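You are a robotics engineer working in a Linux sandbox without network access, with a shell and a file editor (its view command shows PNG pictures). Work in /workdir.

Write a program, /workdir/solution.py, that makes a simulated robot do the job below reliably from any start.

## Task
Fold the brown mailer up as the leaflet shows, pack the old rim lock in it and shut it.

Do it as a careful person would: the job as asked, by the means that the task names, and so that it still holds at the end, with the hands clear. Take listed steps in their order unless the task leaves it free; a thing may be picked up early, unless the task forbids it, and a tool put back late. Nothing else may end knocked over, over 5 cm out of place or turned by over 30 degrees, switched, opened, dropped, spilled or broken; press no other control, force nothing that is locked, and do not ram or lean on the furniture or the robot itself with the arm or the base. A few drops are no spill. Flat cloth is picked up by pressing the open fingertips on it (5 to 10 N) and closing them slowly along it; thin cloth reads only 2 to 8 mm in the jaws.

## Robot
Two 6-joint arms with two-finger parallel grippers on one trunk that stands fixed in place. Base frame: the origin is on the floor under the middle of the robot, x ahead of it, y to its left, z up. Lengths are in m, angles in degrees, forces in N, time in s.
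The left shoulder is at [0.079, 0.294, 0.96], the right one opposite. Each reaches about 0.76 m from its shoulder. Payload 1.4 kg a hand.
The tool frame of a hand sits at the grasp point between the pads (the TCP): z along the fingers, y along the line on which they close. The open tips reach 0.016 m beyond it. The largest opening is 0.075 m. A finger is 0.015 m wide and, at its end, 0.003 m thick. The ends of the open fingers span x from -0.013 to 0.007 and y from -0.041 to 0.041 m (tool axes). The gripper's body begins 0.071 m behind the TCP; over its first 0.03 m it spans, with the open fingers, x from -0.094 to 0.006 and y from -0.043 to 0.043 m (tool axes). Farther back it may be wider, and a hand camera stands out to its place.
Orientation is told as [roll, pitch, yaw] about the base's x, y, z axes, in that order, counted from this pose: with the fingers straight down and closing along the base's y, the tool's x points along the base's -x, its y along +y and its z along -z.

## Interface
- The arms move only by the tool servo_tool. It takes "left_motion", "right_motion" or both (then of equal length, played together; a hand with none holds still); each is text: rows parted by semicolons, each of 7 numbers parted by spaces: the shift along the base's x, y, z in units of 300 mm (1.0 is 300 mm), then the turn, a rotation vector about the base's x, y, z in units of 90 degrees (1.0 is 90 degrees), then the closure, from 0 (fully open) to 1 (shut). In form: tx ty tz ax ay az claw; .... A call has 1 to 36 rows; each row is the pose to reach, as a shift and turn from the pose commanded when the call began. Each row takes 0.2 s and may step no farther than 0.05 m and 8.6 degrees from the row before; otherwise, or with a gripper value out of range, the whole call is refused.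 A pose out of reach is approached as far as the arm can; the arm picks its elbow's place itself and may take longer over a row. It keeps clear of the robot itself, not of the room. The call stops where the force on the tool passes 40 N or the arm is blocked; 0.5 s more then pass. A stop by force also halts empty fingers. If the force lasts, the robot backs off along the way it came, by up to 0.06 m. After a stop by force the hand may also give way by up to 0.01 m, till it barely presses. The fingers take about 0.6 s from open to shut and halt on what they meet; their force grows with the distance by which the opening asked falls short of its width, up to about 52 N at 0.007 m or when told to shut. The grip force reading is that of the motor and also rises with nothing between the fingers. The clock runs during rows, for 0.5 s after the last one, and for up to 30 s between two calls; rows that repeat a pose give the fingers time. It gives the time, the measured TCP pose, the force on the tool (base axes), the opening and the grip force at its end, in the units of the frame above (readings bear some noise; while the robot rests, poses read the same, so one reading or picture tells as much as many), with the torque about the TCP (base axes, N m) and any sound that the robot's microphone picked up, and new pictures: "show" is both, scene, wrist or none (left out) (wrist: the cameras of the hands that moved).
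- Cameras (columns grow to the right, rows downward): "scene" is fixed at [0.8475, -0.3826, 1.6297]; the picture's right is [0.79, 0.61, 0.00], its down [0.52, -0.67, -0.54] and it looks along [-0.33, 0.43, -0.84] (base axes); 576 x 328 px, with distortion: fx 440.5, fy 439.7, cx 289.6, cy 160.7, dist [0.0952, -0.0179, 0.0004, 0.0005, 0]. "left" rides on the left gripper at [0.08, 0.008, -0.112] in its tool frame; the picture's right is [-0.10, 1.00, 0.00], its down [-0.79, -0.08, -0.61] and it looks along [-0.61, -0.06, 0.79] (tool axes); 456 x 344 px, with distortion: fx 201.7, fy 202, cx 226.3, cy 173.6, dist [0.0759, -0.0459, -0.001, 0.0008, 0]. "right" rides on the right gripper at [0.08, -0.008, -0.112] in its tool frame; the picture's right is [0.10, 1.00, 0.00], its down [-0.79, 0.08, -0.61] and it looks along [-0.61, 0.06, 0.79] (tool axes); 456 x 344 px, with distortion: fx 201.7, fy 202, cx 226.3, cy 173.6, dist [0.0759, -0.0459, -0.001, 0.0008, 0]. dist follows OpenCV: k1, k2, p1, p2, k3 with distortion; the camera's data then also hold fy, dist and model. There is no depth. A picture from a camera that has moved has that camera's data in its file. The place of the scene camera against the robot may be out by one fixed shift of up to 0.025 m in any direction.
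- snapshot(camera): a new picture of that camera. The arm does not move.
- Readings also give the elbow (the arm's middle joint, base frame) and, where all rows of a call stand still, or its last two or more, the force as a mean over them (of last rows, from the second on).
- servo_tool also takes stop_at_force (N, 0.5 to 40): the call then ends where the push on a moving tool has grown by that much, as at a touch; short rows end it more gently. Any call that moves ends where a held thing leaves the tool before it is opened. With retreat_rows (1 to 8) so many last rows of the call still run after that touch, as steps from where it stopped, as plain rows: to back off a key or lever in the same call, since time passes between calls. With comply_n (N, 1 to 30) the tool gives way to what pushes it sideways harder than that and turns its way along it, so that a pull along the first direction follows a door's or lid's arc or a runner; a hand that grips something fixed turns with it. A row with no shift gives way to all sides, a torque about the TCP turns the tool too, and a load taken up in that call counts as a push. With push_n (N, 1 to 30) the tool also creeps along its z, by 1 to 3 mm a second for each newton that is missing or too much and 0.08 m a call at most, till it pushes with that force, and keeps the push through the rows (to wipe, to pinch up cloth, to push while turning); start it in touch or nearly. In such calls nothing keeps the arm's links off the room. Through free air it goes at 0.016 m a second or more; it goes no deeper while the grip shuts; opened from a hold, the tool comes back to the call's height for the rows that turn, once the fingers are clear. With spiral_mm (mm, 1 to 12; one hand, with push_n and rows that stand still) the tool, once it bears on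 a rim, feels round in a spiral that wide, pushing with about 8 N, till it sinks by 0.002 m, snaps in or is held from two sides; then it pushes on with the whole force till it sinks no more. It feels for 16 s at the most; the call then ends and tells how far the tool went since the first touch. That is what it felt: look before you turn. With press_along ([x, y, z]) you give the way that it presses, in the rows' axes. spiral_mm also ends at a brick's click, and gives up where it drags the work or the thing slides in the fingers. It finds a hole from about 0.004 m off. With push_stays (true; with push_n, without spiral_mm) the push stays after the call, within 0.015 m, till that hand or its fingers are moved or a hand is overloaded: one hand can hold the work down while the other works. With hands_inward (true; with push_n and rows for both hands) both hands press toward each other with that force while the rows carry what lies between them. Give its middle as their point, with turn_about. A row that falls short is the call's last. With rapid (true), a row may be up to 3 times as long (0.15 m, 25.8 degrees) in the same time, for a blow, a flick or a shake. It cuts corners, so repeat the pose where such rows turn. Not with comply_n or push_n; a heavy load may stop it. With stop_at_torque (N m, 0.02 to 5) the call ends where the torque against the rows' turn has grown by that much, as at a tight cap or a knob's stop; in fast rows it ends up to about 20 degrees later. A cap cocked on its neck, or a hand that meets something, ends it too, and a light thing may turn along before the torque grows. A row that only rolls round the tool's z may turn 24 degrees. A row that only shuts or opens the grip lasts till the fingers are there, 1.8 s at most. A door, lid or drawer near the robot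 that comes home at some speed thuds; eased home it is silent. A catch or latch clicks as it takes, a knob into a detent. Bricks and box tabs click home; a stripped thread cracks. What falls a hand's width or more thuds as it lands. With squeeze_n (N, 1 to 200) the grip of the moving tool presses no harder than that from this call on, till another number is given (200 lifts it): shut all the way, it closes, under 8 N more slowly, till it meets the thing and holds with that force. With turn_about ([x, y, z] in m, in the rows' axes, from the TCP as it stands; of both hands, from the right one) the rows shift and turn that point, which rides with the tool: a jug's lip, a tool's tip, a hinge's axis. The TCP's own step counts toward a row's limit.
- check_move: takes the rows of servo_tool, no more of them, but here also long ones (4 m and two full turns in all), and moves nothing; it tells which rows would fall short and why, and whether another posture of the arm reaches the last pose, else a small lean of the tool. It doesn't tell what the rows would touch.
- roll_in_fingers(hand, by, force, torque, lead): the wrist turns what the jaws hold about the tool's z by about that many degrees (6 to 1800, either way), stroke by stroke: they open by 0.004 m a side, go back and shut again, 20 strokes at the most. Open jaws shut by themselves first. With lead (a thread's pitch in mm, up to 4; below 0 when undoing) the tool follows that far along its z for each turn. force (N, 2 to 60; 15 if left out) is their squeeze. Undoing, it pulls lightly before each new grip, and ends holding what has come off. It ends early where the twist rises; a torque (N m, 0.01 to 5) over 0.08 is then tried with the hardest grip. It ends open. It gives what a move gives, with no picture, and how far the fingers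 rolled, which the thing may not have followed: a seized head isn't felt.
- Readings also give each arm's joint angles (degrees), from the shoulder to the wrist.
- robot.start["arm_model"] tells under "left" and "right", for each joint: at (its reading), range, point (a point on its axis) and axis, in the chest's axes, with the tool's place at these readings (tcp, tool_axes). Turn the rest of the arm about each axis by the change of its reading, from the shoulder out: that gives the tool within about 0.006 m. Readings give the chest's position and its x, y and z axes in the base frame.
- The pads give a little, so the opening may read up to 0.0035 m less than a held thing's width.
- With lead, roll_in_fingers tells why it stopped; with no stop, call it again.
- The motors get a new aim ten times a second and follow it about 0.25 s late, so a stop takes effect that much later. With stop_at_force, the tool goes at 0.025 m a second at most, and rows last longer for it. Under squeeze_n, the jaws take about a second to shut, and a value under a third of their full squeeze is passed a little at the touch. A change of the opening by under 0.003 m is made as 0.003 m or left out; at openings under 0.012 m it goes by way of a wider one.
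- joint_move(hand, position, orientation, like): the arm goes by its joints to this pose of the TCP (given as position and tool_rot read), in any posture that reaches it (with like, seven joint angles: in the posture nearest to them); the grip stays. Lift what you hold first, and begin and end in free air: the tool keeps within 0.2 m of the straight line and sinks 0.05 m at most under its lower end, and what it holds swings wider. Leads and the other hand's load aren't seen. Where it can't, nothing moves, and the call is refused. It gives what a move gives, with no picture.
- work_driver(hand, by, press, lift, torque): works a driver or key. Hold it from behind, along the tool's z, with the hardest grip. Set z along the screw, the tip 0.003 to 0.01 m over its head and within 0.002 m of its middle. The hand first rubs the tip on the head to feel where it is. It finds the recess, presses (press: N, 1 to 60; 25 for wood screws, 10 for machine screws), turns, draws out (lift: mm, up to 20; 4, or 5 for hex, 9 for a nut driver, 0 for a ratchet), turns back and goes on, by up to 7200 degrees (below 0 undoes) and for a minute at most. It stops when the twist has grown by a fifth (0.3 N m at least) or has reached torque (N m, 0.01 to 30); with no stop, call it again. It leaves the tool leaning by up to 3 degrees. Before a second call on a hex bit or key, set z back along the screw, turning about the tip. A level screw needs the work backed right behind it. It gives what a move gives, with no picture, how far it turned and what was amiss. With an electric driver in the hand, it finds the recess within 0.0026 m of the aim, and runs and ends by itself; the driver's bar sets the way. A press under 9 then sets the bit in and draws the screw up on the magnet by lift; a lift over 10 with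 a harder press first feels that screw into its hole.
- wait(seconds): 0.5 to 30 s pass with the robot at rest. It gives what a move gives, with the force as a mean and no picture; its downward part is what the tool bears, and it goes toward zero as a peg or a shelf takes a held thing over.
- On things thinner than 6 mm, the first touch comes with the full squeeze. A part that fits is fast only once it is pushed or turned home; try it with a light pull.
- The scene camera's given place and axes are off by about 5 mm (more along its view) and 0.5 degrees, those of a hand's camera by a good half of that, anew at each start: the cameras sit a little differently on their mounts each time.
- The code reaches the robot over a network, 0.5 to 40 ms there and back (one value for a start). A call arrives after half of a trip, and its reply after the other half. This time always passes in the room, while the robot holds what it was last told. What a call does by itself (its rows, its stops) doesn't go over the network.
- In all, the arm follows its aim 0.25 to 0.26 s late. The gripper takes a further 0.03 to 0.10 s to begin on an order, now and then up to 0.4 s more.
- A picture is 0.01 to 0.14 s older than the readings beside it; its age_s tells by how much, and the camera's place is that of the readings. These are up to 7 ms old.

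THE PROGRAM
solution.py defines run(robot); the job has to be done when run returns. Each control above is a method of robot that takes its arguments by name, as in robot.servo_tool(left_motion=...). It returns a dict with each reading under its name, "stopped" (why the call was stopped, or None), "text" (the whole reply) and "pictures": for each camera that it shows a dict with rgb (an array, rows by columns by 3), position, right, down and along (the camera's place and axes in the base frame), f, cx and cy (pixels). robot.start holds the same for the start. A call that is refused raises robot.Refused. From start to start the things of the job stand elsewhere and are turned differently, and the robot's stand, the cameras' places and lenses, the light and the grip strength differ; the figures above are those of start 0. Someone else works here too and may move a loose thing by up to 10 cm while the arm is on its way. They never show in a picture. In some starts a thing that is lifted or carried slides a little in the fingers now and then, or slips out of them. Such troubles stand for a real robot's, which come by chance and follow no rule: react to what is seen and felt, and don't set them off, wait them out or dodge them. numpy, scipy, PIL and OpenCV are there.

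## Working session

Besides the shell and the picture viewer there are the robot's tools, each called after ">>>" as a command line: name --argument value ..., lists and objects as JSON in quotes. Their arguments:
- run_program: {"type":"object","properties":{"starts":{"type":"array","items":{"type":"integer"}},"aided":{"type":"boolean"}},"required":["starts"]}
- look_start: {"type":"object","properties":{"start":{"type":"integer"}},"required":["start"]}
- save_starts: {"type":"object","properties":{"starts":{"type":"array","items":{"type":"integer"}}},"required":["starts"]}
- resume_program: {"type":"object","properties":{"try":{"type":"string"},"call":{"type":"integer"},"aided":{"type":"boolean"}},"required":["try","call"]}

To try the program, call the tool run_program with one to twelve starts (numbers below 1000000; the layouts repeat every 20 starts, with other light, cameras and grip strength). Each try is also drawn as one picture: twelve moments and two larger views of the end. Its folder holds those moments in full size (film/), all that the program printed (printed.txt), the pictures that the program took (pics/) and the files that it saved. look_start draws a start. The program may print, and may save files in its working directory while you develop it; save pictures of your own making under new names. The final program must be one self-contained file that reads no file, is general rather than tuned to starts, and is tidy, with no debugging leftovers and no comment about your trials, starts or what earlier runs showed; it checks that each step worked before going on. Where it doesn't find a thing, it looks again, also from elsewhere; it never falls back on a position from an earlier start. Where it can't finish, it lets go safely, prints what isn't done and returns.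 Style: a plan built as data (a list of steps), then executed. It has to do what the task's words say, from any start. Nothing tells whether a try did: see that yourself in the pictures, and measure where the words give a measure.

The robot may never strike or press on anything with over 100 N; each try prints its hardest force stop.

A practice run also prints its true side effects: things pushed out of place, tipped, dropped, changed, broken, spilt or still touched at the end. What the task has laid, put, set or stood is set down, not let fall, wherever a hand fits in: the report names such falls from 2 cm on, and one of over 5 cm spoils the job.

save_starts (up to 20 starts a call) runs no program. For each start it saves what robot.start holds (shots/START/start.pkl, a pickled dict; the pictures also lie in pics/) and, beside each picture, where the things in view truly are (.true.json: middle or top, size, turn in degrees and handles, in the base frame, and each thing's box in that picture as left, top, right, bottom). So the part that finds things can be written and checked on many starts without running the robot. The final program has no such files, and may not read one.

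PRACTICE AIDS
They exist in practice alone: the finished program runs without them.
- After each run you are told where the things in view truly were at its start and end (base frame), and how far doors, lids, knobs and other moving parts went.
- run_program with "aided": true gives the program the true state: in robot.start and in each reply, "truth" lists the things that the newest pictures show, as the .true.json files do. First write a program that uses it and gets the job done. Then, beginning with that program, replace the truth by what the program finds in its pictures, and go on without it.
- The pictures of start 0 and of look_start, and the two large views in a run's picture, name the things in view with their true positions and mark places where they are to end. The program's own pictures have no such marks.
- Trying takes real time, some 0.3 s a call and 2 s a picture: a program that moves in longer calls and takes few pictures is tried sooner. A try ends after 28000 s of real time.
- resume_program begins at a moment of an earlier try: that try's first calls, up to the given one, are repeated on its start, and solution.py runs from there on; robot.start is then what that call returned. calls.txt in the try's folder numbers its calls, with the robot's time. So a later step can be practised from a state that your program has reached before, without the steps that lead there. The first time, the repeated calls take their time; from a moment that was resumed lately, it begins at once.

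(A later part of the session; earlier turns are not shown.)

```bash
cd /workdir; python3 -c "
import cv2,numpy as np
im=cv2.imread('shots/0/pics/000_scene.png')
src=np.float32([[1338,3],[1728+110,430+95],[1373,743],[1090,308]])/3
# estimate
im3=cv2.imread('shots/3/pics/000_scene.png')
cv2.imwrite('v/a.png',cv2.resize(im3[0:220,360:576],None,fx=6,fy=6,interpolation=cv2.INTER_CUBIC))
H=cv2.getPerspectiveTransform(src,np.float32([[0,0],[1400,0],[1400,1100],[0,1100]]))
cv2.imwrite('v/b.png',cv2.warpPerspective(im,H,(1400,1100),flags=cv2.INTER_CUBIC))
"; grep -h -o '{"name": "mailer leaflet[^}]*}' shots/*/pics/*.true.json
```

```text
{"name": "mailer leaflet", "centre": [0.506, 0.391, 0.873], "size": [0.42, 0.193, 0.265], "yaw": -33.0, "tilt": 0, "foot_top_z": [0.74, 1.005], "box": [217, 52, 497, 336]}
{"name": "mailer leaflet", "centre": [0.506, 0.391, 0.873], "size": [0.42, 0.193, 0.265], "yaw": -33.0, "tilt": 0, "foot_top_z": [0.74, 1.005], "box": [452, 180, 516, 314]}
{"name": "mailer leaflet", "centre": [0.506, 0.391, 0.873], "size": [0.42, 0.193, 0.265], "yaw": -33.0, "tilt": 0, "foot_top_z": [0.74, 1.005], "box": [320, 80, 414, 195]}
{"name": "mailer leaflet", "centre": [0.258, 0.642, 0.873], "size": [0.42, 0.193, 0.265], "yaw": -6.0, "tilt": 0, "foot_top_z": [0.74, 1.005], "box": [285, -75, 493, 302]}
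{"name": "mailer leaflet", "centre": [0.258, 0.642, 0.873], "size": [0.42, 0.193, 0.265], "yaw": -6.0, "tilt": 0, "foot_top_z": [0.74, 1.005], "box": [433, 78, 505, 266]}
{"name": "mailer leaflet", "centre": [0.258, 0.642, 0.873], "size": [0.42, 0.193, 0.265], "yaw": -6.0, "tilt": 0, "foot_top_z": [0.74, 1.005], "box": [342, 2, 536, 212]}
{"name": "mailer leaflet", "centre": [0.474, 0.394, 0.873], "size": [0.42, 0.193, 0.265], "yaw": -31.0, "tilt": 0, "foot_top_z": [0.74, 1.005], "box": [255, 14, 481, 348]}
{"name": "mailer leaflet", "centre": [0.474, 0.394, 0.873], "size": [0.42, 0.193, 0.265], "yaw": -31.0, "tilt": 0, "foot_top_z": [0.74, 1.005], "box": [446, 180, 516, 323]}
{"name": "mailer leaflet", "centre": [0.474, 0.394, 0.873], "size": [0.42, 0.193, 0.265], "yaw": -31.0, "tilt": 0, "foot_top_z": [0.74, 1.005], "box": [256, -10, 440, 132]}
```

View /workdir/v/b.png

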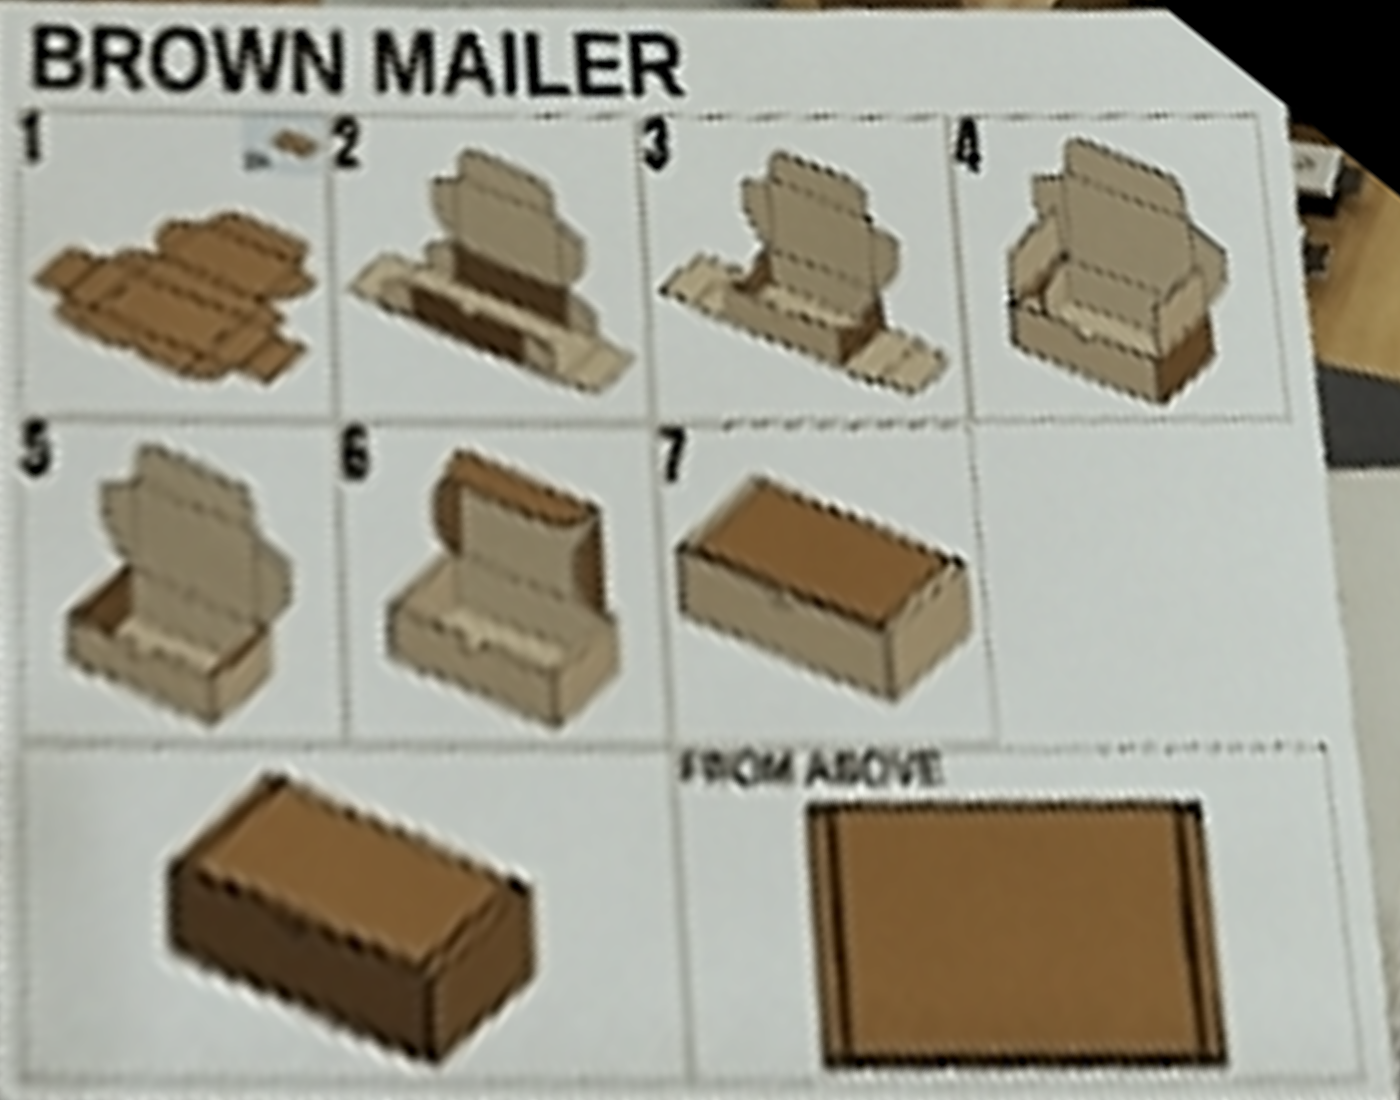

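```bash
cd /workdir; cat > util.py <<'EOF'
import numpy as np, cv2, pickle, json
def project(cam,P):
    P=np.asarray(P,float); d=P-np.asarray(cam['position'])
    x=d@np.asarray(cam['right']); y=d@np.asarray(cam['down']); z=d@np.asarray(cam['along'])
    zz=np.where(z>1e-4,z,np.nan); x=x/zz;y=y/zz
    k1,k2,p1,p2,k3=cam['dist']; r2=x*x+y*y; r2c=np.minimum(r2,2.2)
    g=1+k1*r2c+k2*r2c**2+k3*r2c**3
    xd=x*g+2*p1*x*y+p2*(r2+2*x*x); yd=y*g+p1*(r2+2*y*y)+2*p2*x*y
    return np.stack([cam['f']*xd+cam['cx'],cam['fy']*yd+cam['cy']],-1)
def top(cam,x0,x1,y0,y1,res,z=0.741):
    xs=np.arange(x1,x0,-res); ys=np.arange(y1,y0,-res)
    X,Y=np.meshgrid(xs,ys,indexing='ij'); uv=project(cam,np.stack([X,Y,np.full_like(X,z)],-1))
    uv=np.nan_to_num(uv,nan=-10).astype(np.float32)
    return cv2.remap(cam['rgb'],uv[...,0],uv[...,1],cv2.INTER_LINEAR)
def truth(i):
    T={}
    for c in ['scene','left','right']:
        for t in json.load(open(f'/workdir/shots/{i}/pics/000_{c}.true.json'))['things']: T[t['name']]=t
    return T
def start(i): return pickle.load(open(f'/workdir/shots/{i}/start.pkl','rb'))
def save(p,im): cv2.imwrite(p,np.ascontiguousarray(im[...,::-1]) if im.ndim==3 else im)
def grid(ims,n):
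    h=max(i.shape[0] for i in ims); w=max(i.shape[1] for i in ims)
    M=np.zeros((h*((len(ims)+n-1)//n),w*n,3),np.uint8)
    for k,i in enumerate(ims):
        if i.ndim==2: i=np.dstack([i]*3)
        M[k//n*h:k//n*h+i.shape[0],k%n*w:k%n*w+i.shape[1]]=i
    return M
EOF
python3 -c "
from util import *
ims=[]
for i in range(20):
    d=start(i); im=top(d['pictures']['scene'],-0.05,0.9,-0.5,0.7,0.0033).copy()
    f=lambda x,y:(int((0.7-y)/0.0033),int((0.9-x)/0.0033))
    for y in (0.3,-0.3):
        cv2.circle(im,f(0.06,y),4,(255,0,0),-1); cv2.circle(im,f(0.06,y),int(0.5/0.0033),(255,0,0),1)
    cv2.drawMarker(im,f(0.38,0),(0,255,0))
    cv2.putText(im,str(i),(5,20),0,0.7,(255,255,0),2)
    ims.append(im)
save('v/a.png',grid(ims,5))
save('v/b.png',grid([start(i)['pictures'][c]['rgb'] for i in (0,3,9) for c in ('left','right')],3))
"
```

```text
(no output)
```

View /workdir/v/a.png

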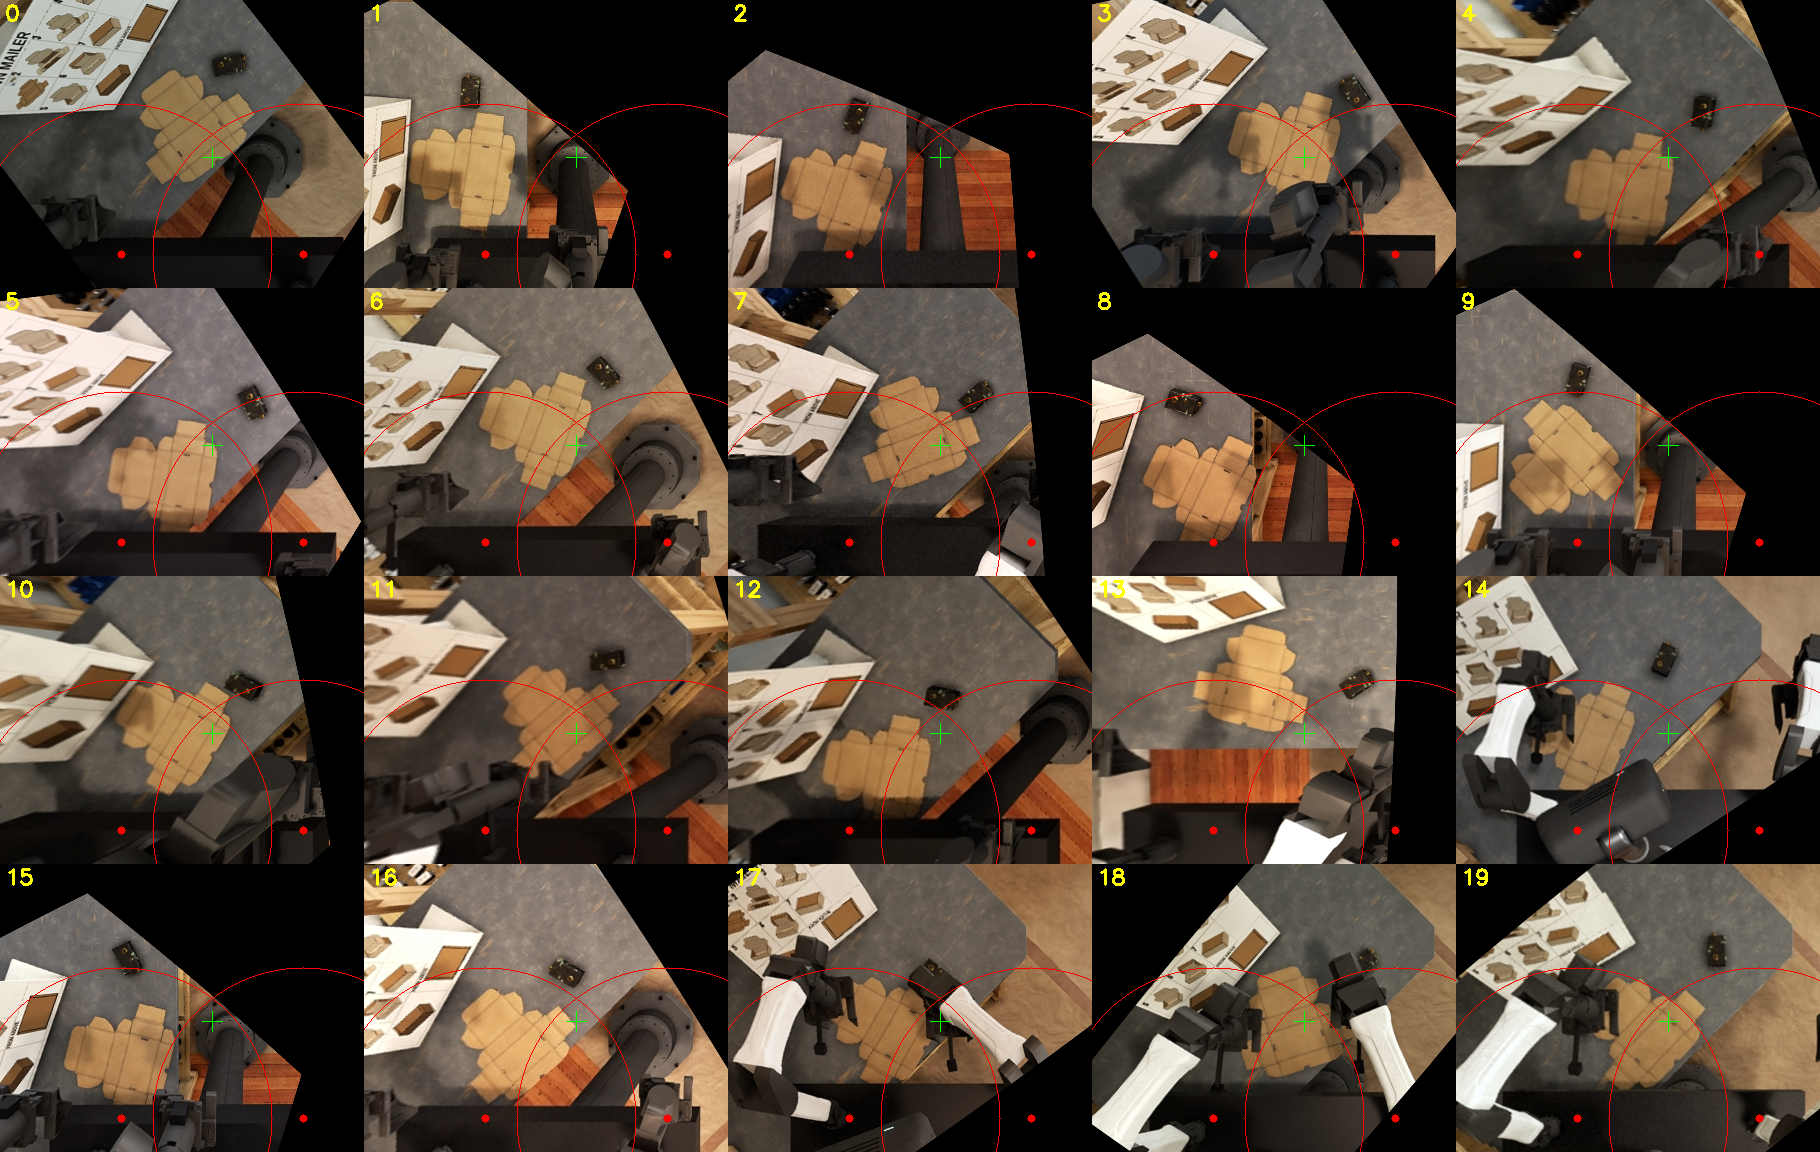

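View /workdir/v/b.png

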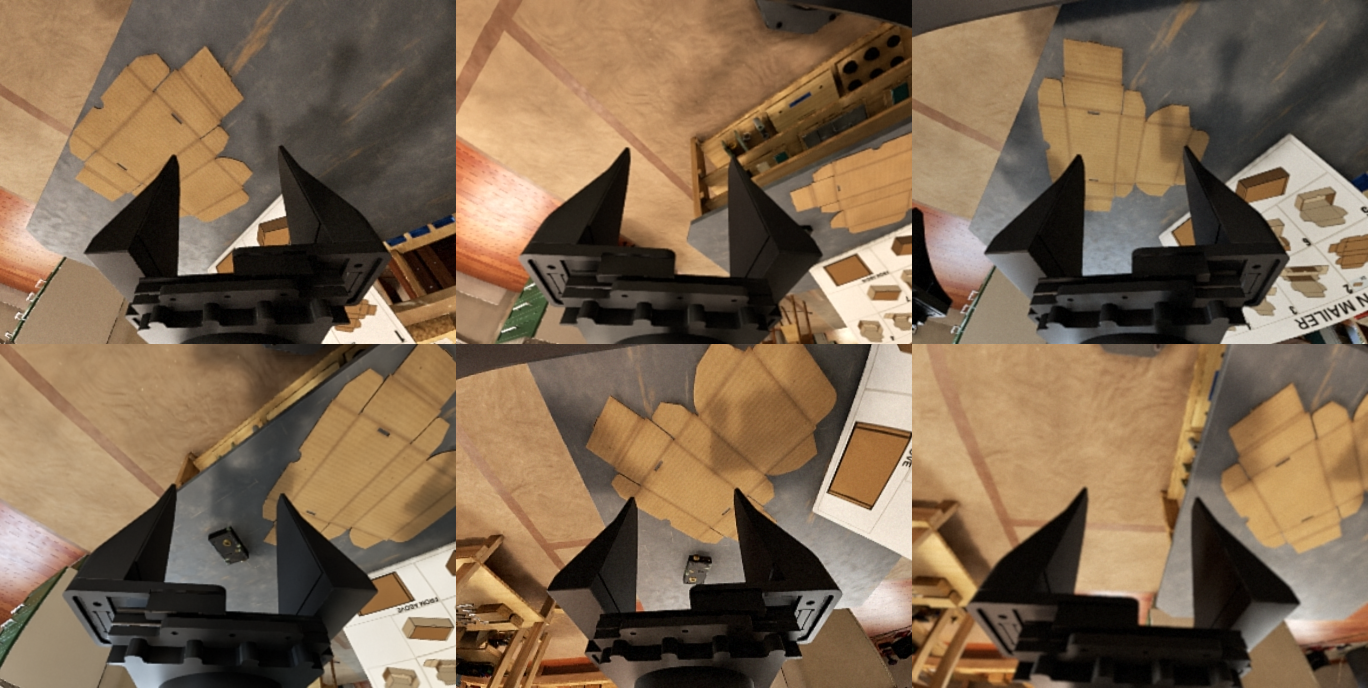

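```bash
cd /workdir; mkdir -p dev; cat > dev/lib0.py <<'EOF'
import time, math, pickle, json
import numpy as np, cv2
from scipy.spatial.transform import Rotation as Rot
R0=np.diag([-1.,1.,-1.])
def rpy(r,p,y): return Rot.from_euler('xyz',[r,p,y],degrees=True).as_matrix()@R0
def rv(v): return Rot.from_rotvec(np.radians(v)).as_matrix()
def unit(v):
    v=np.asarray(v,float); return v/np.linalg.norm(v)
def frame(z,y):
    z=unit(z); y=np.asarray(y,float); y=unit(y-z*(y@z)); return np.column_stack([np.cross(y,z),y,z])
class Rig:
    def __init__(s,robot):
        s.r=robot; s.last=robot.start; s.cmd={}; s.claw={}; s.log=[]
        for h in ('left','right'):
            s.cmd[h]=s.pose(h); s.claw[h]=0. if s.last[h+'_width']>0.07 else 1.
    def pose(s,h): return np.array(s.last[h+'_position'],float),rpy(*s.last[h+'_tool_rot'])
    def go(s,left=None,right=None,v=0.03,w=8.,hold=0,claw={},**kw):
        paths={}
        for h,t in (('left',left),('right',right)):
            if t is None: continue
            if isinstance(t,tuple): t=[t]
            paths[h]=[s.cmd[h]]+[(np.array(p,float),R) for p,R in t]
        nseg=max(len(p) for p in paths.values())-1
        rows={h:[] for h in paths}
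        for k in range(nseg):
            n=1
            for h,P in paths.items():
                (p0,Ra),(p1,Rb)=P[min(k,len(P)-1)],P[min(k+1,len(P)-1)]
                n=max(n,math.ceil(np.linalg.norm(p1-p0)/v),math.ceil(np.degrees(Rot.from_matrix(Rb@Ra.T).magnitude())/w))
            for h,P in paths.items():
                (p0,Ra),(p1,Rb)=P[min(k,len(P)-1)],P[min(k+1,len(P)-1)]
                d=Rot.from_matrix(Rb@Ra.T).as_rotvec()
                rows[h]+=[(p0+(p1-p0)*i/n,Rot.from_rotvec(d*i/n).as_matrix()@Ra) for i in range(1,n+1)]
        for h in rows: rows[h]+=[rows[h][-1]]*hold; s.claw[h]=claw.get(h,s.claw[h])
        N=len(next(iter(rows.values())))
        for a in range(0,N,36):
            args=dict(kw)
            if a+36<N: args.pop('show',None)
            for h in rows:
                p0,Ra=s.cmd[h]
                args[h+'_motion']=';'.join(' '.join('%.5f'%x for x in [*((p-p0)/0.3),*(Rot.from_matrix(R@Ra.T).as_rotvec()/(np.pi/2)),s.claw[h]]) for p,R in rows[h][a:a+36])
                s.cmd[h]=rows[h][a:a+36][-1]
            s.last=s.r.servo_tool(**args)
            if s.last['stopped']:
                print('STOPPED',s.last['stopped'])
                for h in rows: s.cmd[h]=s.pose(h)
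                break
        return s.last
    def say(s,tag,hs=('left','right')):
        out=tag+' t=%.1f'%s.last['time']
        for h in hs:
            p,R=s.pose(h); c,Rc=s.cmd[h]
            out+=' | %s p%s e%s r%s F%s w%.1f'%(h[0],np.round(p*1000).astype(int).tolist(),np.round((p-c)*1000,1).tolist(),np.round(np.degrees(Rot.from_matrix(R@Rc.T).as_rotvec()),1).tolist(),s.last[h+'_wrist_force'],s.last[h+'_width']*1000)
        print(out)
    def snap(s,cam,tag=''):
        r=s.r.snapshot(camera=cam); s.log.append((tag,cam,r,s.last)); return r
    def dump(s): pickle.dump(s.log,open('log.pkl','wb'))
EOF
cat > dev/e1.py <<'EOF'
def run(robot):
    import os
    print(os.getcwd(), os.listdir('.'))
    g=Rig(robot)
    t0=time.time()
    r=g.go(left=([0.33,0.0,0.88],rpy(0,0,0)),show='wrist'); print(r['text']); print([k for k in r]); print(time.time()-t0)
    g.say('a')
    r=g.snap('left','blank'); print(r['text']); print([k for k in r]); print(json.dumps(r.get('truth'))[:600])
    g.go(left=([0.40,0.05,0.82],rpy(0,0,0))); g.say('b'); g.snap('left','blank')
    g.go(left=([0.47,0.12,0.82],rpy(0,0,30))); g.say('b'); g.snap('left','blank')
    g.go(left=([0.42,0.0,0.80],rpy(0,0,-53))); g.say('b'); r=g.snap('left','blank')
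    g.go(left=([0.33,0.1,0.9],rpy(0,0,0)),right=([0.33,-0.1,0.95],rpy(30,0,0)@Rot.from_euler('z',-90,degrees=True).as_matrix()))
    g.say('c'); print(g.last['text'])
    g.snap('right','grip'); g.snap('scene')
    for yaw in (45,90,-45,-90):
        g.go(left=([0.33,0.12,0.9],rpy(0,0,yaw))); g.say('d'); g.snap('right','grip')
    g.go(left=([0.33,0.12,0.9],rpy(0,0,-90)),claw={'left':1},hold=4); g.say('d'); g.snap('right','grip'); g.snap('left','shut'); g.snap('scene')
    print(time.time()-t0)
    g.dump()
EOF
cat dev/lib0.py dev/e1.py > solution.py
```

```text
(no output)
```

>>> run_program --starts '[0]' --aided true

```text
start 0: the program ran to its end; ended at 22 s after 23 calls; force stops 0; side effects: none; picture: runs/002_start0/film.png
truly, at the start (base frame, m): brown mailer middle [0.443, 0.029, 0.741], turned -53.0 degrees; old rim lock middle [0.684, -0.074, 0.75], turned -79.0 degrees; brown mailer inside top [0.447, 0.031, 0.743], turned -53.0 degrees; brown mailer left inner wall middle [0.344, 0.162, 0.741], turned to 0.0 degrees (shut 90.0, open 0.0); brown mailer left wall top middle [0.36, 0.14, 0.741], turned to -0.0 degrees (shut 90.0, open 0.0); brown mailer left outer wall middle [0.376, 0.119, 0.741], turned to -0.0 degrees (shut 90.0, open 0.0); brown mailer left back ear middle [0.438, 0.157, 0.741], turned to 0.0 degrees (shut 90.0, open 0.0); brown mailer left front ear middle [0.322, 0.07, 0.741], turned to -0.0 degrees (shut 90.0, open 0.0); brown mailer left lid wing middle [0.504, 0.192, 0.741], turned to 0.0 degrees (shut 90.0, open 0.0); brown mailer back wall middle [0.502, 0.073, 0.741], turned to -0.0 degrees (shut 90.0, open 0.0); brown mailer front wall middle [0.385, -0.015, 0.741], turned to 0.0 degrees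 (shut 90.0, open 0.0); brown mailer lid middle [0.56, 0.116, 0.741], turned to -0.0 degrees (shut 90.0, open 0.0); brown mailer tuck flap middle [0.615, 0.156, 0.741], turned to -0.0 degrees (shut 90.0, open 0.0); brown mailer right back ear middle [0.565, -0.013, 0.741], turned to 0.0 degrees (shut 90.0, open 0.0); brown mailer right outer wall middle [0.511, -0.062, 0.741], turned to -0.0 degrees (shut 90.0, open 0.0); brown mailer right front ear middle [0.449, -0.1, 0.741], turned to -0.0 degrees (shut 90.0, open 0.0)
truly, at the end (base frame, m): brown mailer middle [0.443, 0.029, 0.741], turned -53.0 degrees; old rim lock middle [0.684, -0.074, 0.75], turned -79.0 degrees; brown mailer inside top [0.447, 0.031, 0.743], turned -53.0 degrees; brown mailer left wall top middle [0.36, 0.14, 0.741], turned to -0.0 degrees (shut 90.0, open 0.0); brown mailer left inner wall middle [0.344, 0.162, 0.741], turned to 0.0 degrees (shut 90.0, open 0.0); brown mailer left outer wall middle [0.376, 0.119, 0.741], turned to -0.0 degrees (shut 90.0, open 0.0); brown mailer left front ear middle [0.322, 0.07, 0.741], turned to -0.0 degrees (shut 90.0, open 0.0); brown mailer left back ear middle [0.438, 0.157, 0.741], turned to 0.0 degrees (shut 90.0, open 0.0); brown mailer front wall middle [0.385, -0.015, 0.741], turned to 0.0 degrees (shut 90.0, open 0.0); brown mailer back wall middle [0.502, 0.073, 0.741], turned to -0.0 degrees (shut 90.0, open 0.0); brown mailer right front ear middle [0.449, -0.1, 0.741], turned to -0.0 degrees (shut 90.0, open 0.0); brown mailer left lid wing middle [0.504, 0.192, 0.741], turned to 0.0 degrees (shut 90.0, open 0.0); brown mailer lid middle [0.56, 0.116, 0.741], turned to -0.0 degrees (shut 90.0, open 0.0); brown mailer right outer wall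 middle [0.511, -0.062, 0.741], turned to -0.0 degrees (shut 90.0, open 0.0); brown mailer right wall top middle [0.527, -0.083, 0.741], turned to 0.0 degrees (shut 90.0, open 0.0); brown mailer right inner wall middle [0.543, -0.105, 0.741], turned to 0.0 degrees (shut 90.0, open 0.0)
truly, parts that move: brown mailer left inner wall turns from 90 (shut) to 0 (open) degrees: 0 at the start, 0 to 0 on the way, 0 at the end; brown mailer left wall top turns from 90 (shut) to 0 (open) degrees: -0 at the start, -0 to -0 on the way, -0 at the end; brown mailer left outer wall turns from 90 (shut) to 0 (open) degrees: -0 at the start, -0 to -0 on the way, -0 at the end; brown mailer left back ear turns from 90 (shut) to 0 (open) degrees: 0 at the start, 0 to 0 on the way, 0 at the end; brown mailer left front ear turns from 90 (shut) to 0 (open) degrees: -0 at the start, -0 to -0 on the way, -0 at the end; brown mailer left lid wing turns from 90 (shut) to 0 (open) degrees: 0 at the start, 0 to 0 on the way, 0 at the end; brown mailer back wall turns from 90 (shut) to 0 (open) degrees: -0 at the start, -0 to -0 on the way, -0 at the end; brown mailer front wall turns from 90 (shut) to 0 (open) degrees: 0 at the start, 0 to 0 on the way, 0 at the end
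4, -0.001, 0.741], "now": 0.0, "shut_open": [90.0, 0.0]}, {"name": "brown mailer lef
b t=3.4 | l p[398, 49, 824] e[-2.1, -0.9, 4.5] r[-0.4, -0.0, 0.1] F[-8.3, 6.4, -0.5] w75.1 | r p[263, -460, 1020] e[0.0, 0.0, 0.0] r[0.0, -0.0, 0.1] F[0.2, 0.2, 0.2] w75.1
b t=4.8 | l p[468, 118, 822] e[-2.1, -1.9, 2.2] r[-0.2, -0.4, -0.4] F[-7.8, 3.2, -1.0] w75.1 | r p[263, -460, 1020] e[0.0, 0.0, 0.0] r[0.0, -0.0, 0.1] F[-0.7, 0.9, 0.2] w75.1
b t=7.5 | l p[421, 1, 804] e[1.4, 0.7, 4.3] r[-0.2, -0.3, 0.5] F[-6.9, 6.9, -0.3] w75.1 | r p[263, -460, 1020] e[0.0, 0.0, 0.0] r[0.0, 0.0, 0.0] F[-1.1, -0.6, 0.3] w75.1
c t=10.7 | l p[332, 98, 897] e[1.9, -2.2, -2.7] r[0.1, 0.2, -0.4] F[4.2, -3.5, 0.2] w75.1 | r p[327, -104, 950] e[-2.8, -4.1, -0.5] r[-0.6, 0.3, -0.9] F[-2.6, -1.1, -0.9] w75.1
time: 10.7
left_position: [0.3319, 0.0978, 0.8973]
left_tool_rot: [0.1, 0.2, -0.4]
left_wrist_force: [4.2, -3.5, 0.2]
left_ft_torque: [-0.03, -0.02, -0.04]
left_width: 0.0751
left_grip_force: 0.1
left_joint angles: [32.7, 25.0, 0.0, 93.0, 62.3, 90.0, 32.2]
left_elbow: [0.1711, 0.2291, 1.1991]
right_position: [0.3272, -0.1041, 0.9495]
right_tool_rot: [0.3, -29.4, 89.0]
right_wrist_force: [-2.6, -1.1, -0.9]
right_ft_torque: [-0.06, 0.02, -0.01]
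right_width: 0.0751
right_grip_force: 0.1
right_joint angles: [29.7, 3.9, 0.0, 108.1, 52.3, 64.9, -55.8]
right_elbow: [0.0928, -0.281, 1.2231]
left joints allow a turn about the tool's z of: [160.0, -80.0]
right joints allow a turn about the tool's z of: [180.0, -60.0]
chest position: [-0.0, 0.0002, 0.96]
chest axes: [[1.0, 0.0, 0.0], [0.0, 1.0, 0.0], [0.0, 0.0, 1.0]]
d t=12.6 | l p[330, 119, 897] e[0.2, -0.9, -2.6] r[0.3, 0.6, -0.5] F[4.4, -2.7, 0.0] w75.1 | r p[327, -104, 950] e[-2.8, -4.1, -0.4] r[-0.6, 0.3, -0.8] F[-2.0, -0.9, -2.0] w75.1
d t=14.4 | l p[331, 120, 897] e[1.4, 0.5, -2.7] r[0.2, 0.4, -0.2] F[1.7, 0.3, -1.3] w75.1 | r p[327, -104, 950] e[-2.8, -4.0, -0.3] r[-0.6, 0.3, -0.8] F[-2.1, -1.7, -1.9] w75.1
d t=18.4 | l p[331, 121, 901] e[0.8, 1.1, 1.3] r[-0.1, -0.1, 0.4] F[0.4, -0.2, -1.1] w75.1 | r p[328, -103, 949] e[-2.2, -2.6, -0.6] r[-0.3, 0.3, -0.3] F[-3.2, -0.5, -1.8] w75.1
d t=20.1 | l p[331, 121, 898] e[1.1, 0.8, -2.0] r[0.4, 0.5, 0.4] F[4.3, -2.6, 0.5] w75.1 | r p[328, -103, 950] e[-2.2, -2.6, -0.5] r[-0.3, 0.3, -0.3] F[-2.5, -1.6, -1.5] w75.1
d t=22.3 | l p[331, 121, 898] e[0.6, 0.6, -2.3] r[0.4, 0.6, 0.2] F[2.8, -1.2, -0.8] w0.0 | r p[328, -102, 950] e[-2.1, -2.5, -0.4] r[-0.3, 0.2, -0.3] F[-3.5, -1.5, -1.6] w75.1
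22.11189866065979
```

```bash
cd /workdir; ls runs/002_start0 runs/002_start0/*/ | head -60; head -c 2500 runs/002_start0/printed.txt; head -5 runs/002_start0/calls.txt | cut -c1-300; python3 -c "
from util import *
L=pickle.load(open('runs/002_start0/log.pkl','rb'))
ims=[r['pictures'][c]['rgb'] for t,c,r,l in L if c!='scene']
save('v/a.png',grid(ims,4))
"
```

```text
runs/002_start0:
calls.txt
film
film.png
log.pkl
pics
printed.txt
solution.py

runs/002_start0/film/:
00_0s.png
01_0s.png
02_8s.png
03_8s.png
04_11s.png
05_11s.png
06_18s.png
07_18s.png
08_22s.png
09_22s.png
10_22s.png
11_22s.png

runs/002_start0/pics/:
000_left.json
000_left.png
000_right.json
000_right.png
000_scene.json
000_scene.png
001_left.json
001_left.png
002_left.json
002_left.png
004_left.json
004_left.png
006_left.json
006_left.png
009_left.json
009_left.png
011_right.json
011_right.png
012_scene.json
012_scene.png
014_right.json
014_right.png
016_right.json
016_right.png
019_right.json
019_right.png
021_right.json
021_right.png
023_right.json
023_right.png
024_left.json
024_left.png
025_scene.json
025_scene.png
/workdir/runs/002_start0 ['.link', 'solution.py', 'printed.txt', 'pics']
time: 1.9
left_position: [0.327, 0.0004, 0.8827]
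left_tool_rot: [-0.4, 0.2, -0.1]
left_wrist_force: [-5.6, 7.6, -0.7]
left_ft_torque: [-0.05, -0.02, -0.05]
left_width: 0.0751
left_grip_force: 0.1
left_joint angles: [43.8, 38.2, 0.0, 75.7, 66.0, 89.6, 43.7]
left_elbow: [0.1921, 0.1728, 1.167]
right_position: [0.2628, -0.4597, 1.0195]
right_tool_rot: [-0.8, 0.0, -0.3]
right_wrist_force: [0.1, 0.3, -0.5]
right_ft_torque: [-0.02, 0.01, 0.0]
right_width: 0.0751
right_grip_force: 0.1
right_joint angles: [-32.5, 5.0, 0.0, 90.4, 84.2, 90.7, -32.3]
right_elbow: [0.0961, -0.3232, 1.2231]
left joints allow a turn about the tool's z of: [170.0, -70.0]
chest position: [-0.0, 0.0002, 0.96]
chest axes: [[1.0, 0.0, 0.0], [0.0, 1.0, 0.0], [0.0, 0.0, 1.0]]
['stopped', 'text', 'time', 'left_position', 'left_tool_rot', 'left_wrist_force', 'left_ft_torque', 'left_width', 'left_grip_force', 'left_joint angles', 'left_elbow', 'right_position', 'right_tool_rot', 'right_wrist_force', 'right_ft_torque', 'right_width', 'right_grip_force', 'right_joint angles', 'right_elbow', "left joints allow a turn about the tool's z of", 'chest position', 'chest axes', 'truth', 'pictures']
1.821075439453125
a t=1.9 | l p[327, 0, 883] e[-3.0, 0.4, 2.7] r[-0.4, 0.2, -0.1] F[-5.6, 7.6, -0.7] w75.1 | r p[263, -460, 1020] e[0.0, -0.1, 0.0] r[0.0, 0.0, 0.0] F[0.1, 0.3, -0.5] w75.1
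taken
['stopped', 'text', 'taken', 'truth', 'pictures']
[{"name": "brown mailer", "centre": [0.443, 0.029, 0.741], "size": [0.176, 0.099, 0.003], "yaw": -53.0, "tilt": 0, "foot_top_z": [0.74, 0.743]}, {"name": "old rim lock", "centre": [0.684, -0.074, 0.75], "size": [0.105, 0.056, 0.02], "yaw": -79.0, "tilt": 0, "foot_top_z": [0.74, 0.76]}, {"name": "brown mailer inside", "top": [0.447, 0.031, 0.743], "size": [0.132, 0.072], "yaw": -53.0}, {"name": "brown mailer front wall", "centre": [0.385, -0.015, 0.741], "moves": "turns", "axis": [-0.6, 0.8, 0.0], "pivot": [0.404, -0.001, 0.741], "now": 0.0, "shut_open": [90.0, 0.0]}, {"name": "brown mailer lef
b t=3.4 | l p[398, 49, 824] e[-2.1, -0.9, 4.5] r[-0.4, -0.0, 0.1] F[-8.3, 6.4, -0.5] w75.1 | r p[263, -460, 1020] e[0.0, 0.0, 0.0] r[0.0, -0.0, 0.1] F[0.2, 0.2, 0.2] w75.1
b t=4.8 | l p[468, 118, 822] e[-2.1, -1.9, 2.2] r[-0.2, -0.4, -0.4] F[-7.8, 3.2, -1.0] w75.1 | r p[263, -460, 1020] e[0.0, 0.0, 0.0] r[0.0, -0.0, 0.1] F[-0.7, 0.9, 0.2] w75.1
b t=7.5 | l p[421, 1, 804] e[1.4, 0.7, 4.3] r[-0.2, -0.3, 0.5] F[-1 1.9 s servo_tool
2 2.0 s snapshot
3 3.4 s servo_tool
4 3.4 s snapshot
5 4.8 s servo_tool
```

View /workdir/v/a.png

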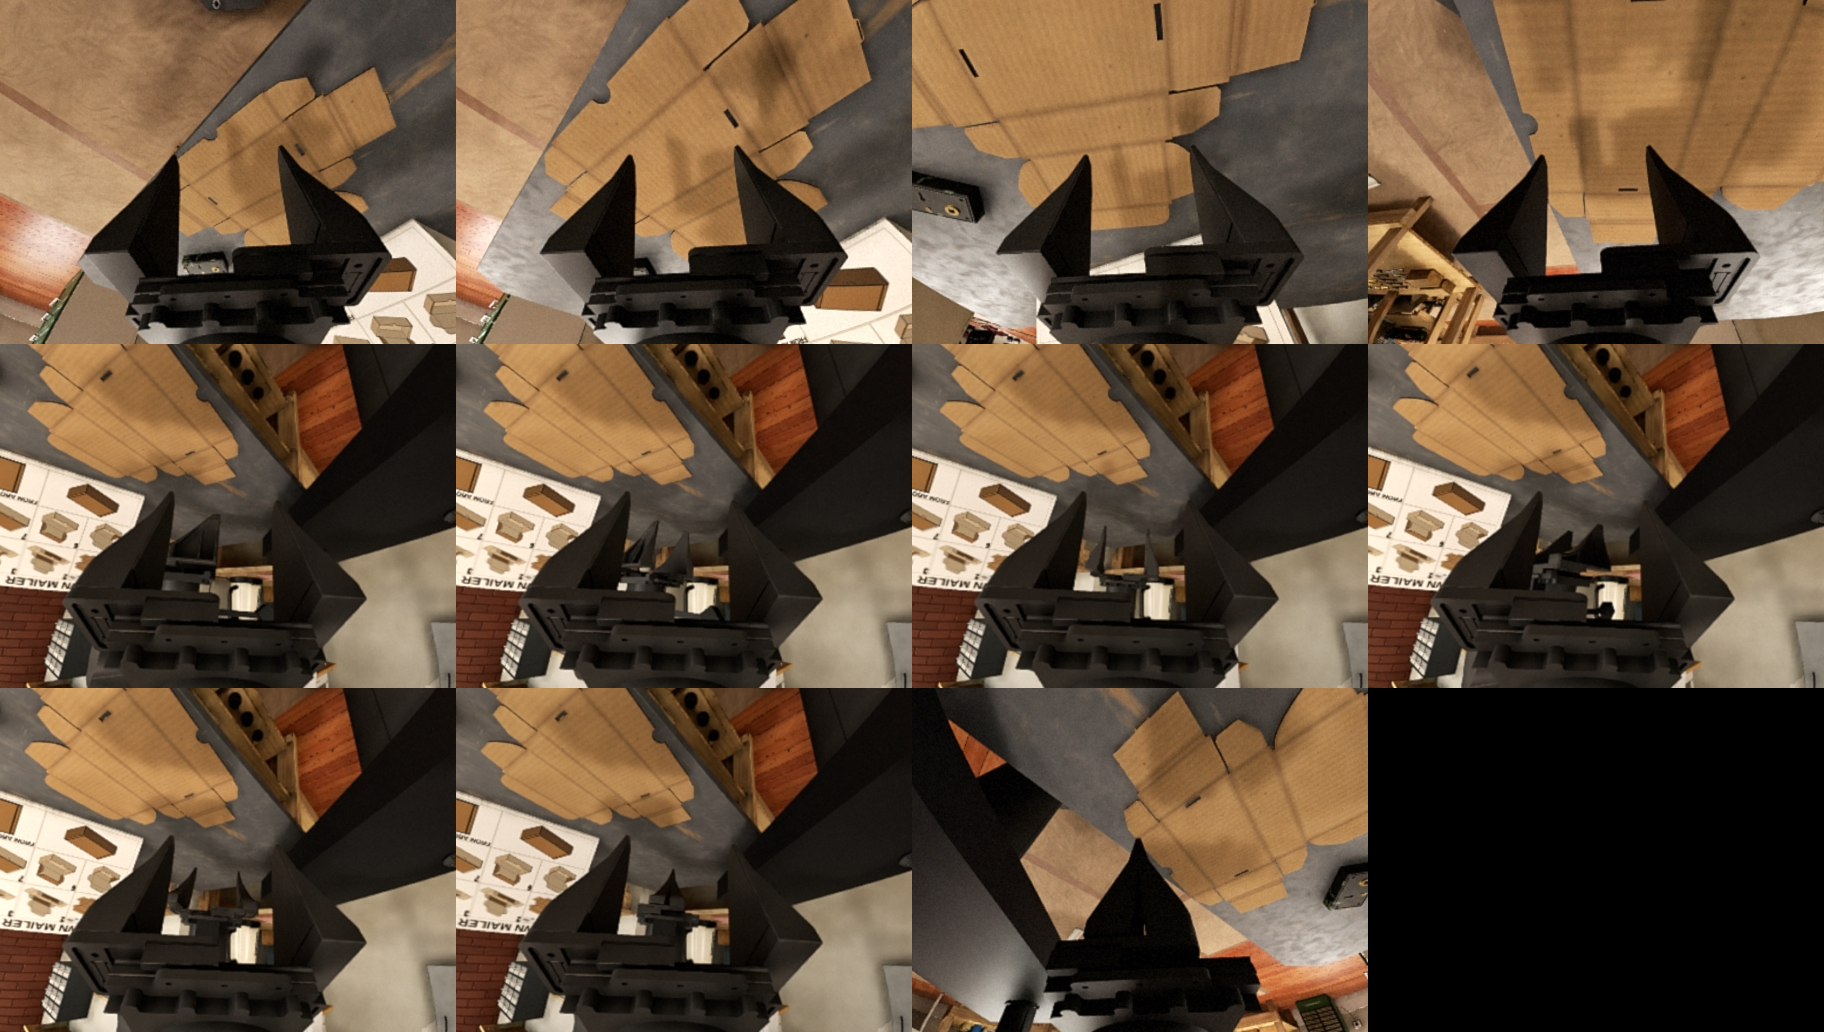

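View /workdir/runs/002_start0/film.png

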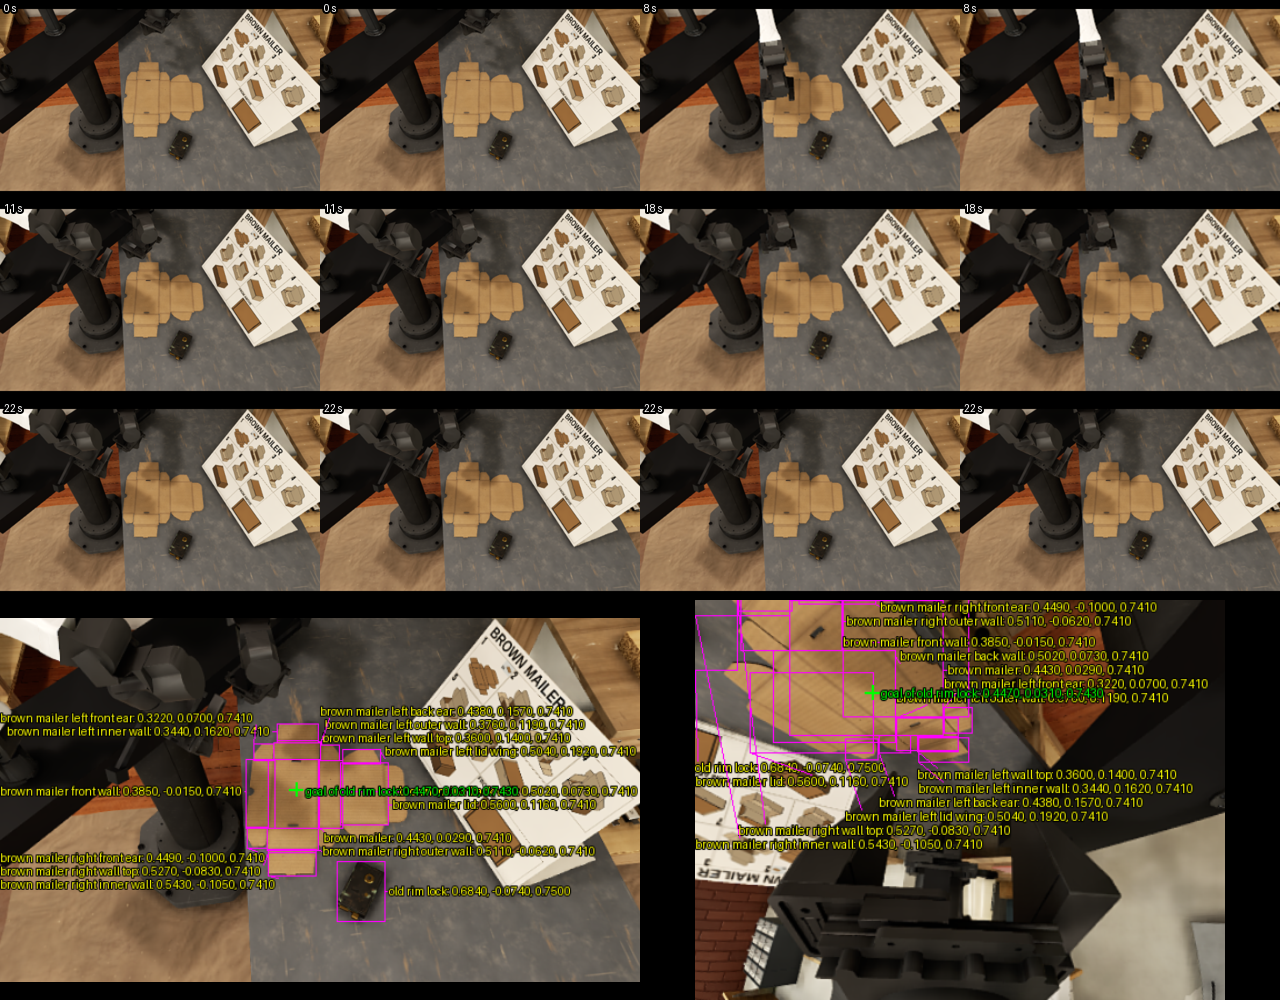

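```bash
cd /workdir; cat >> util.py <<'EOF'
def boxtop(cam,c,yaw,u0=-0.22,u1=0.22,v0=-0.13,v1=0.26,res=0.0005,z=0.743):
    a=np.radians(yaw); U,V=np.meshgrid(np.arange(u0,u1,res),np.arange(v1,v0,-res))
    P=np.stack([c[0]+U*np.cos(a)-V*np.sin(a),c[1]+U*np.sin(a)+V*np.cos(a),np.full_like(U,z)],-1)
    uv=np.nan_to_num(project(cam,P),nan=-10).astype(np.float32)
    return cv2.remap(cam['rgb'],uv[...,0],uv[...,1],cv2.INTER_CUBIC)
EOF
python3 -c "
from util import *
L=pickle.load(open('runs/002_start0/log.pkl','rb'))
cams=[start(0)['pictures']['scene'],start(0)['pictures']['left']]+[L[i][2]['pictures'][L[i][1]] for i in (0,1,2,4)]
ims=[]
for c in cams:
    im=boxtop(c,[0.4435,0.0288],-53.2,res=0.00075).copy()
    f=lambda u,v:(int((u+220)/0.75),int((260-v)/0.75))
    cv2.rectangle(im,f(-88,-49),f(88,49),(0,255,0),1); cv2.rectangle(im,f(-77.5,97.5),f(77.5,193),(0,255,0),1)
    cv2.rectangle(im,f(-189,-45),f(189,45),(0,255,255),1)
    ims.append(im)
save('v/a.png',grid(ims,3))
"
```

```text
(no output)
```

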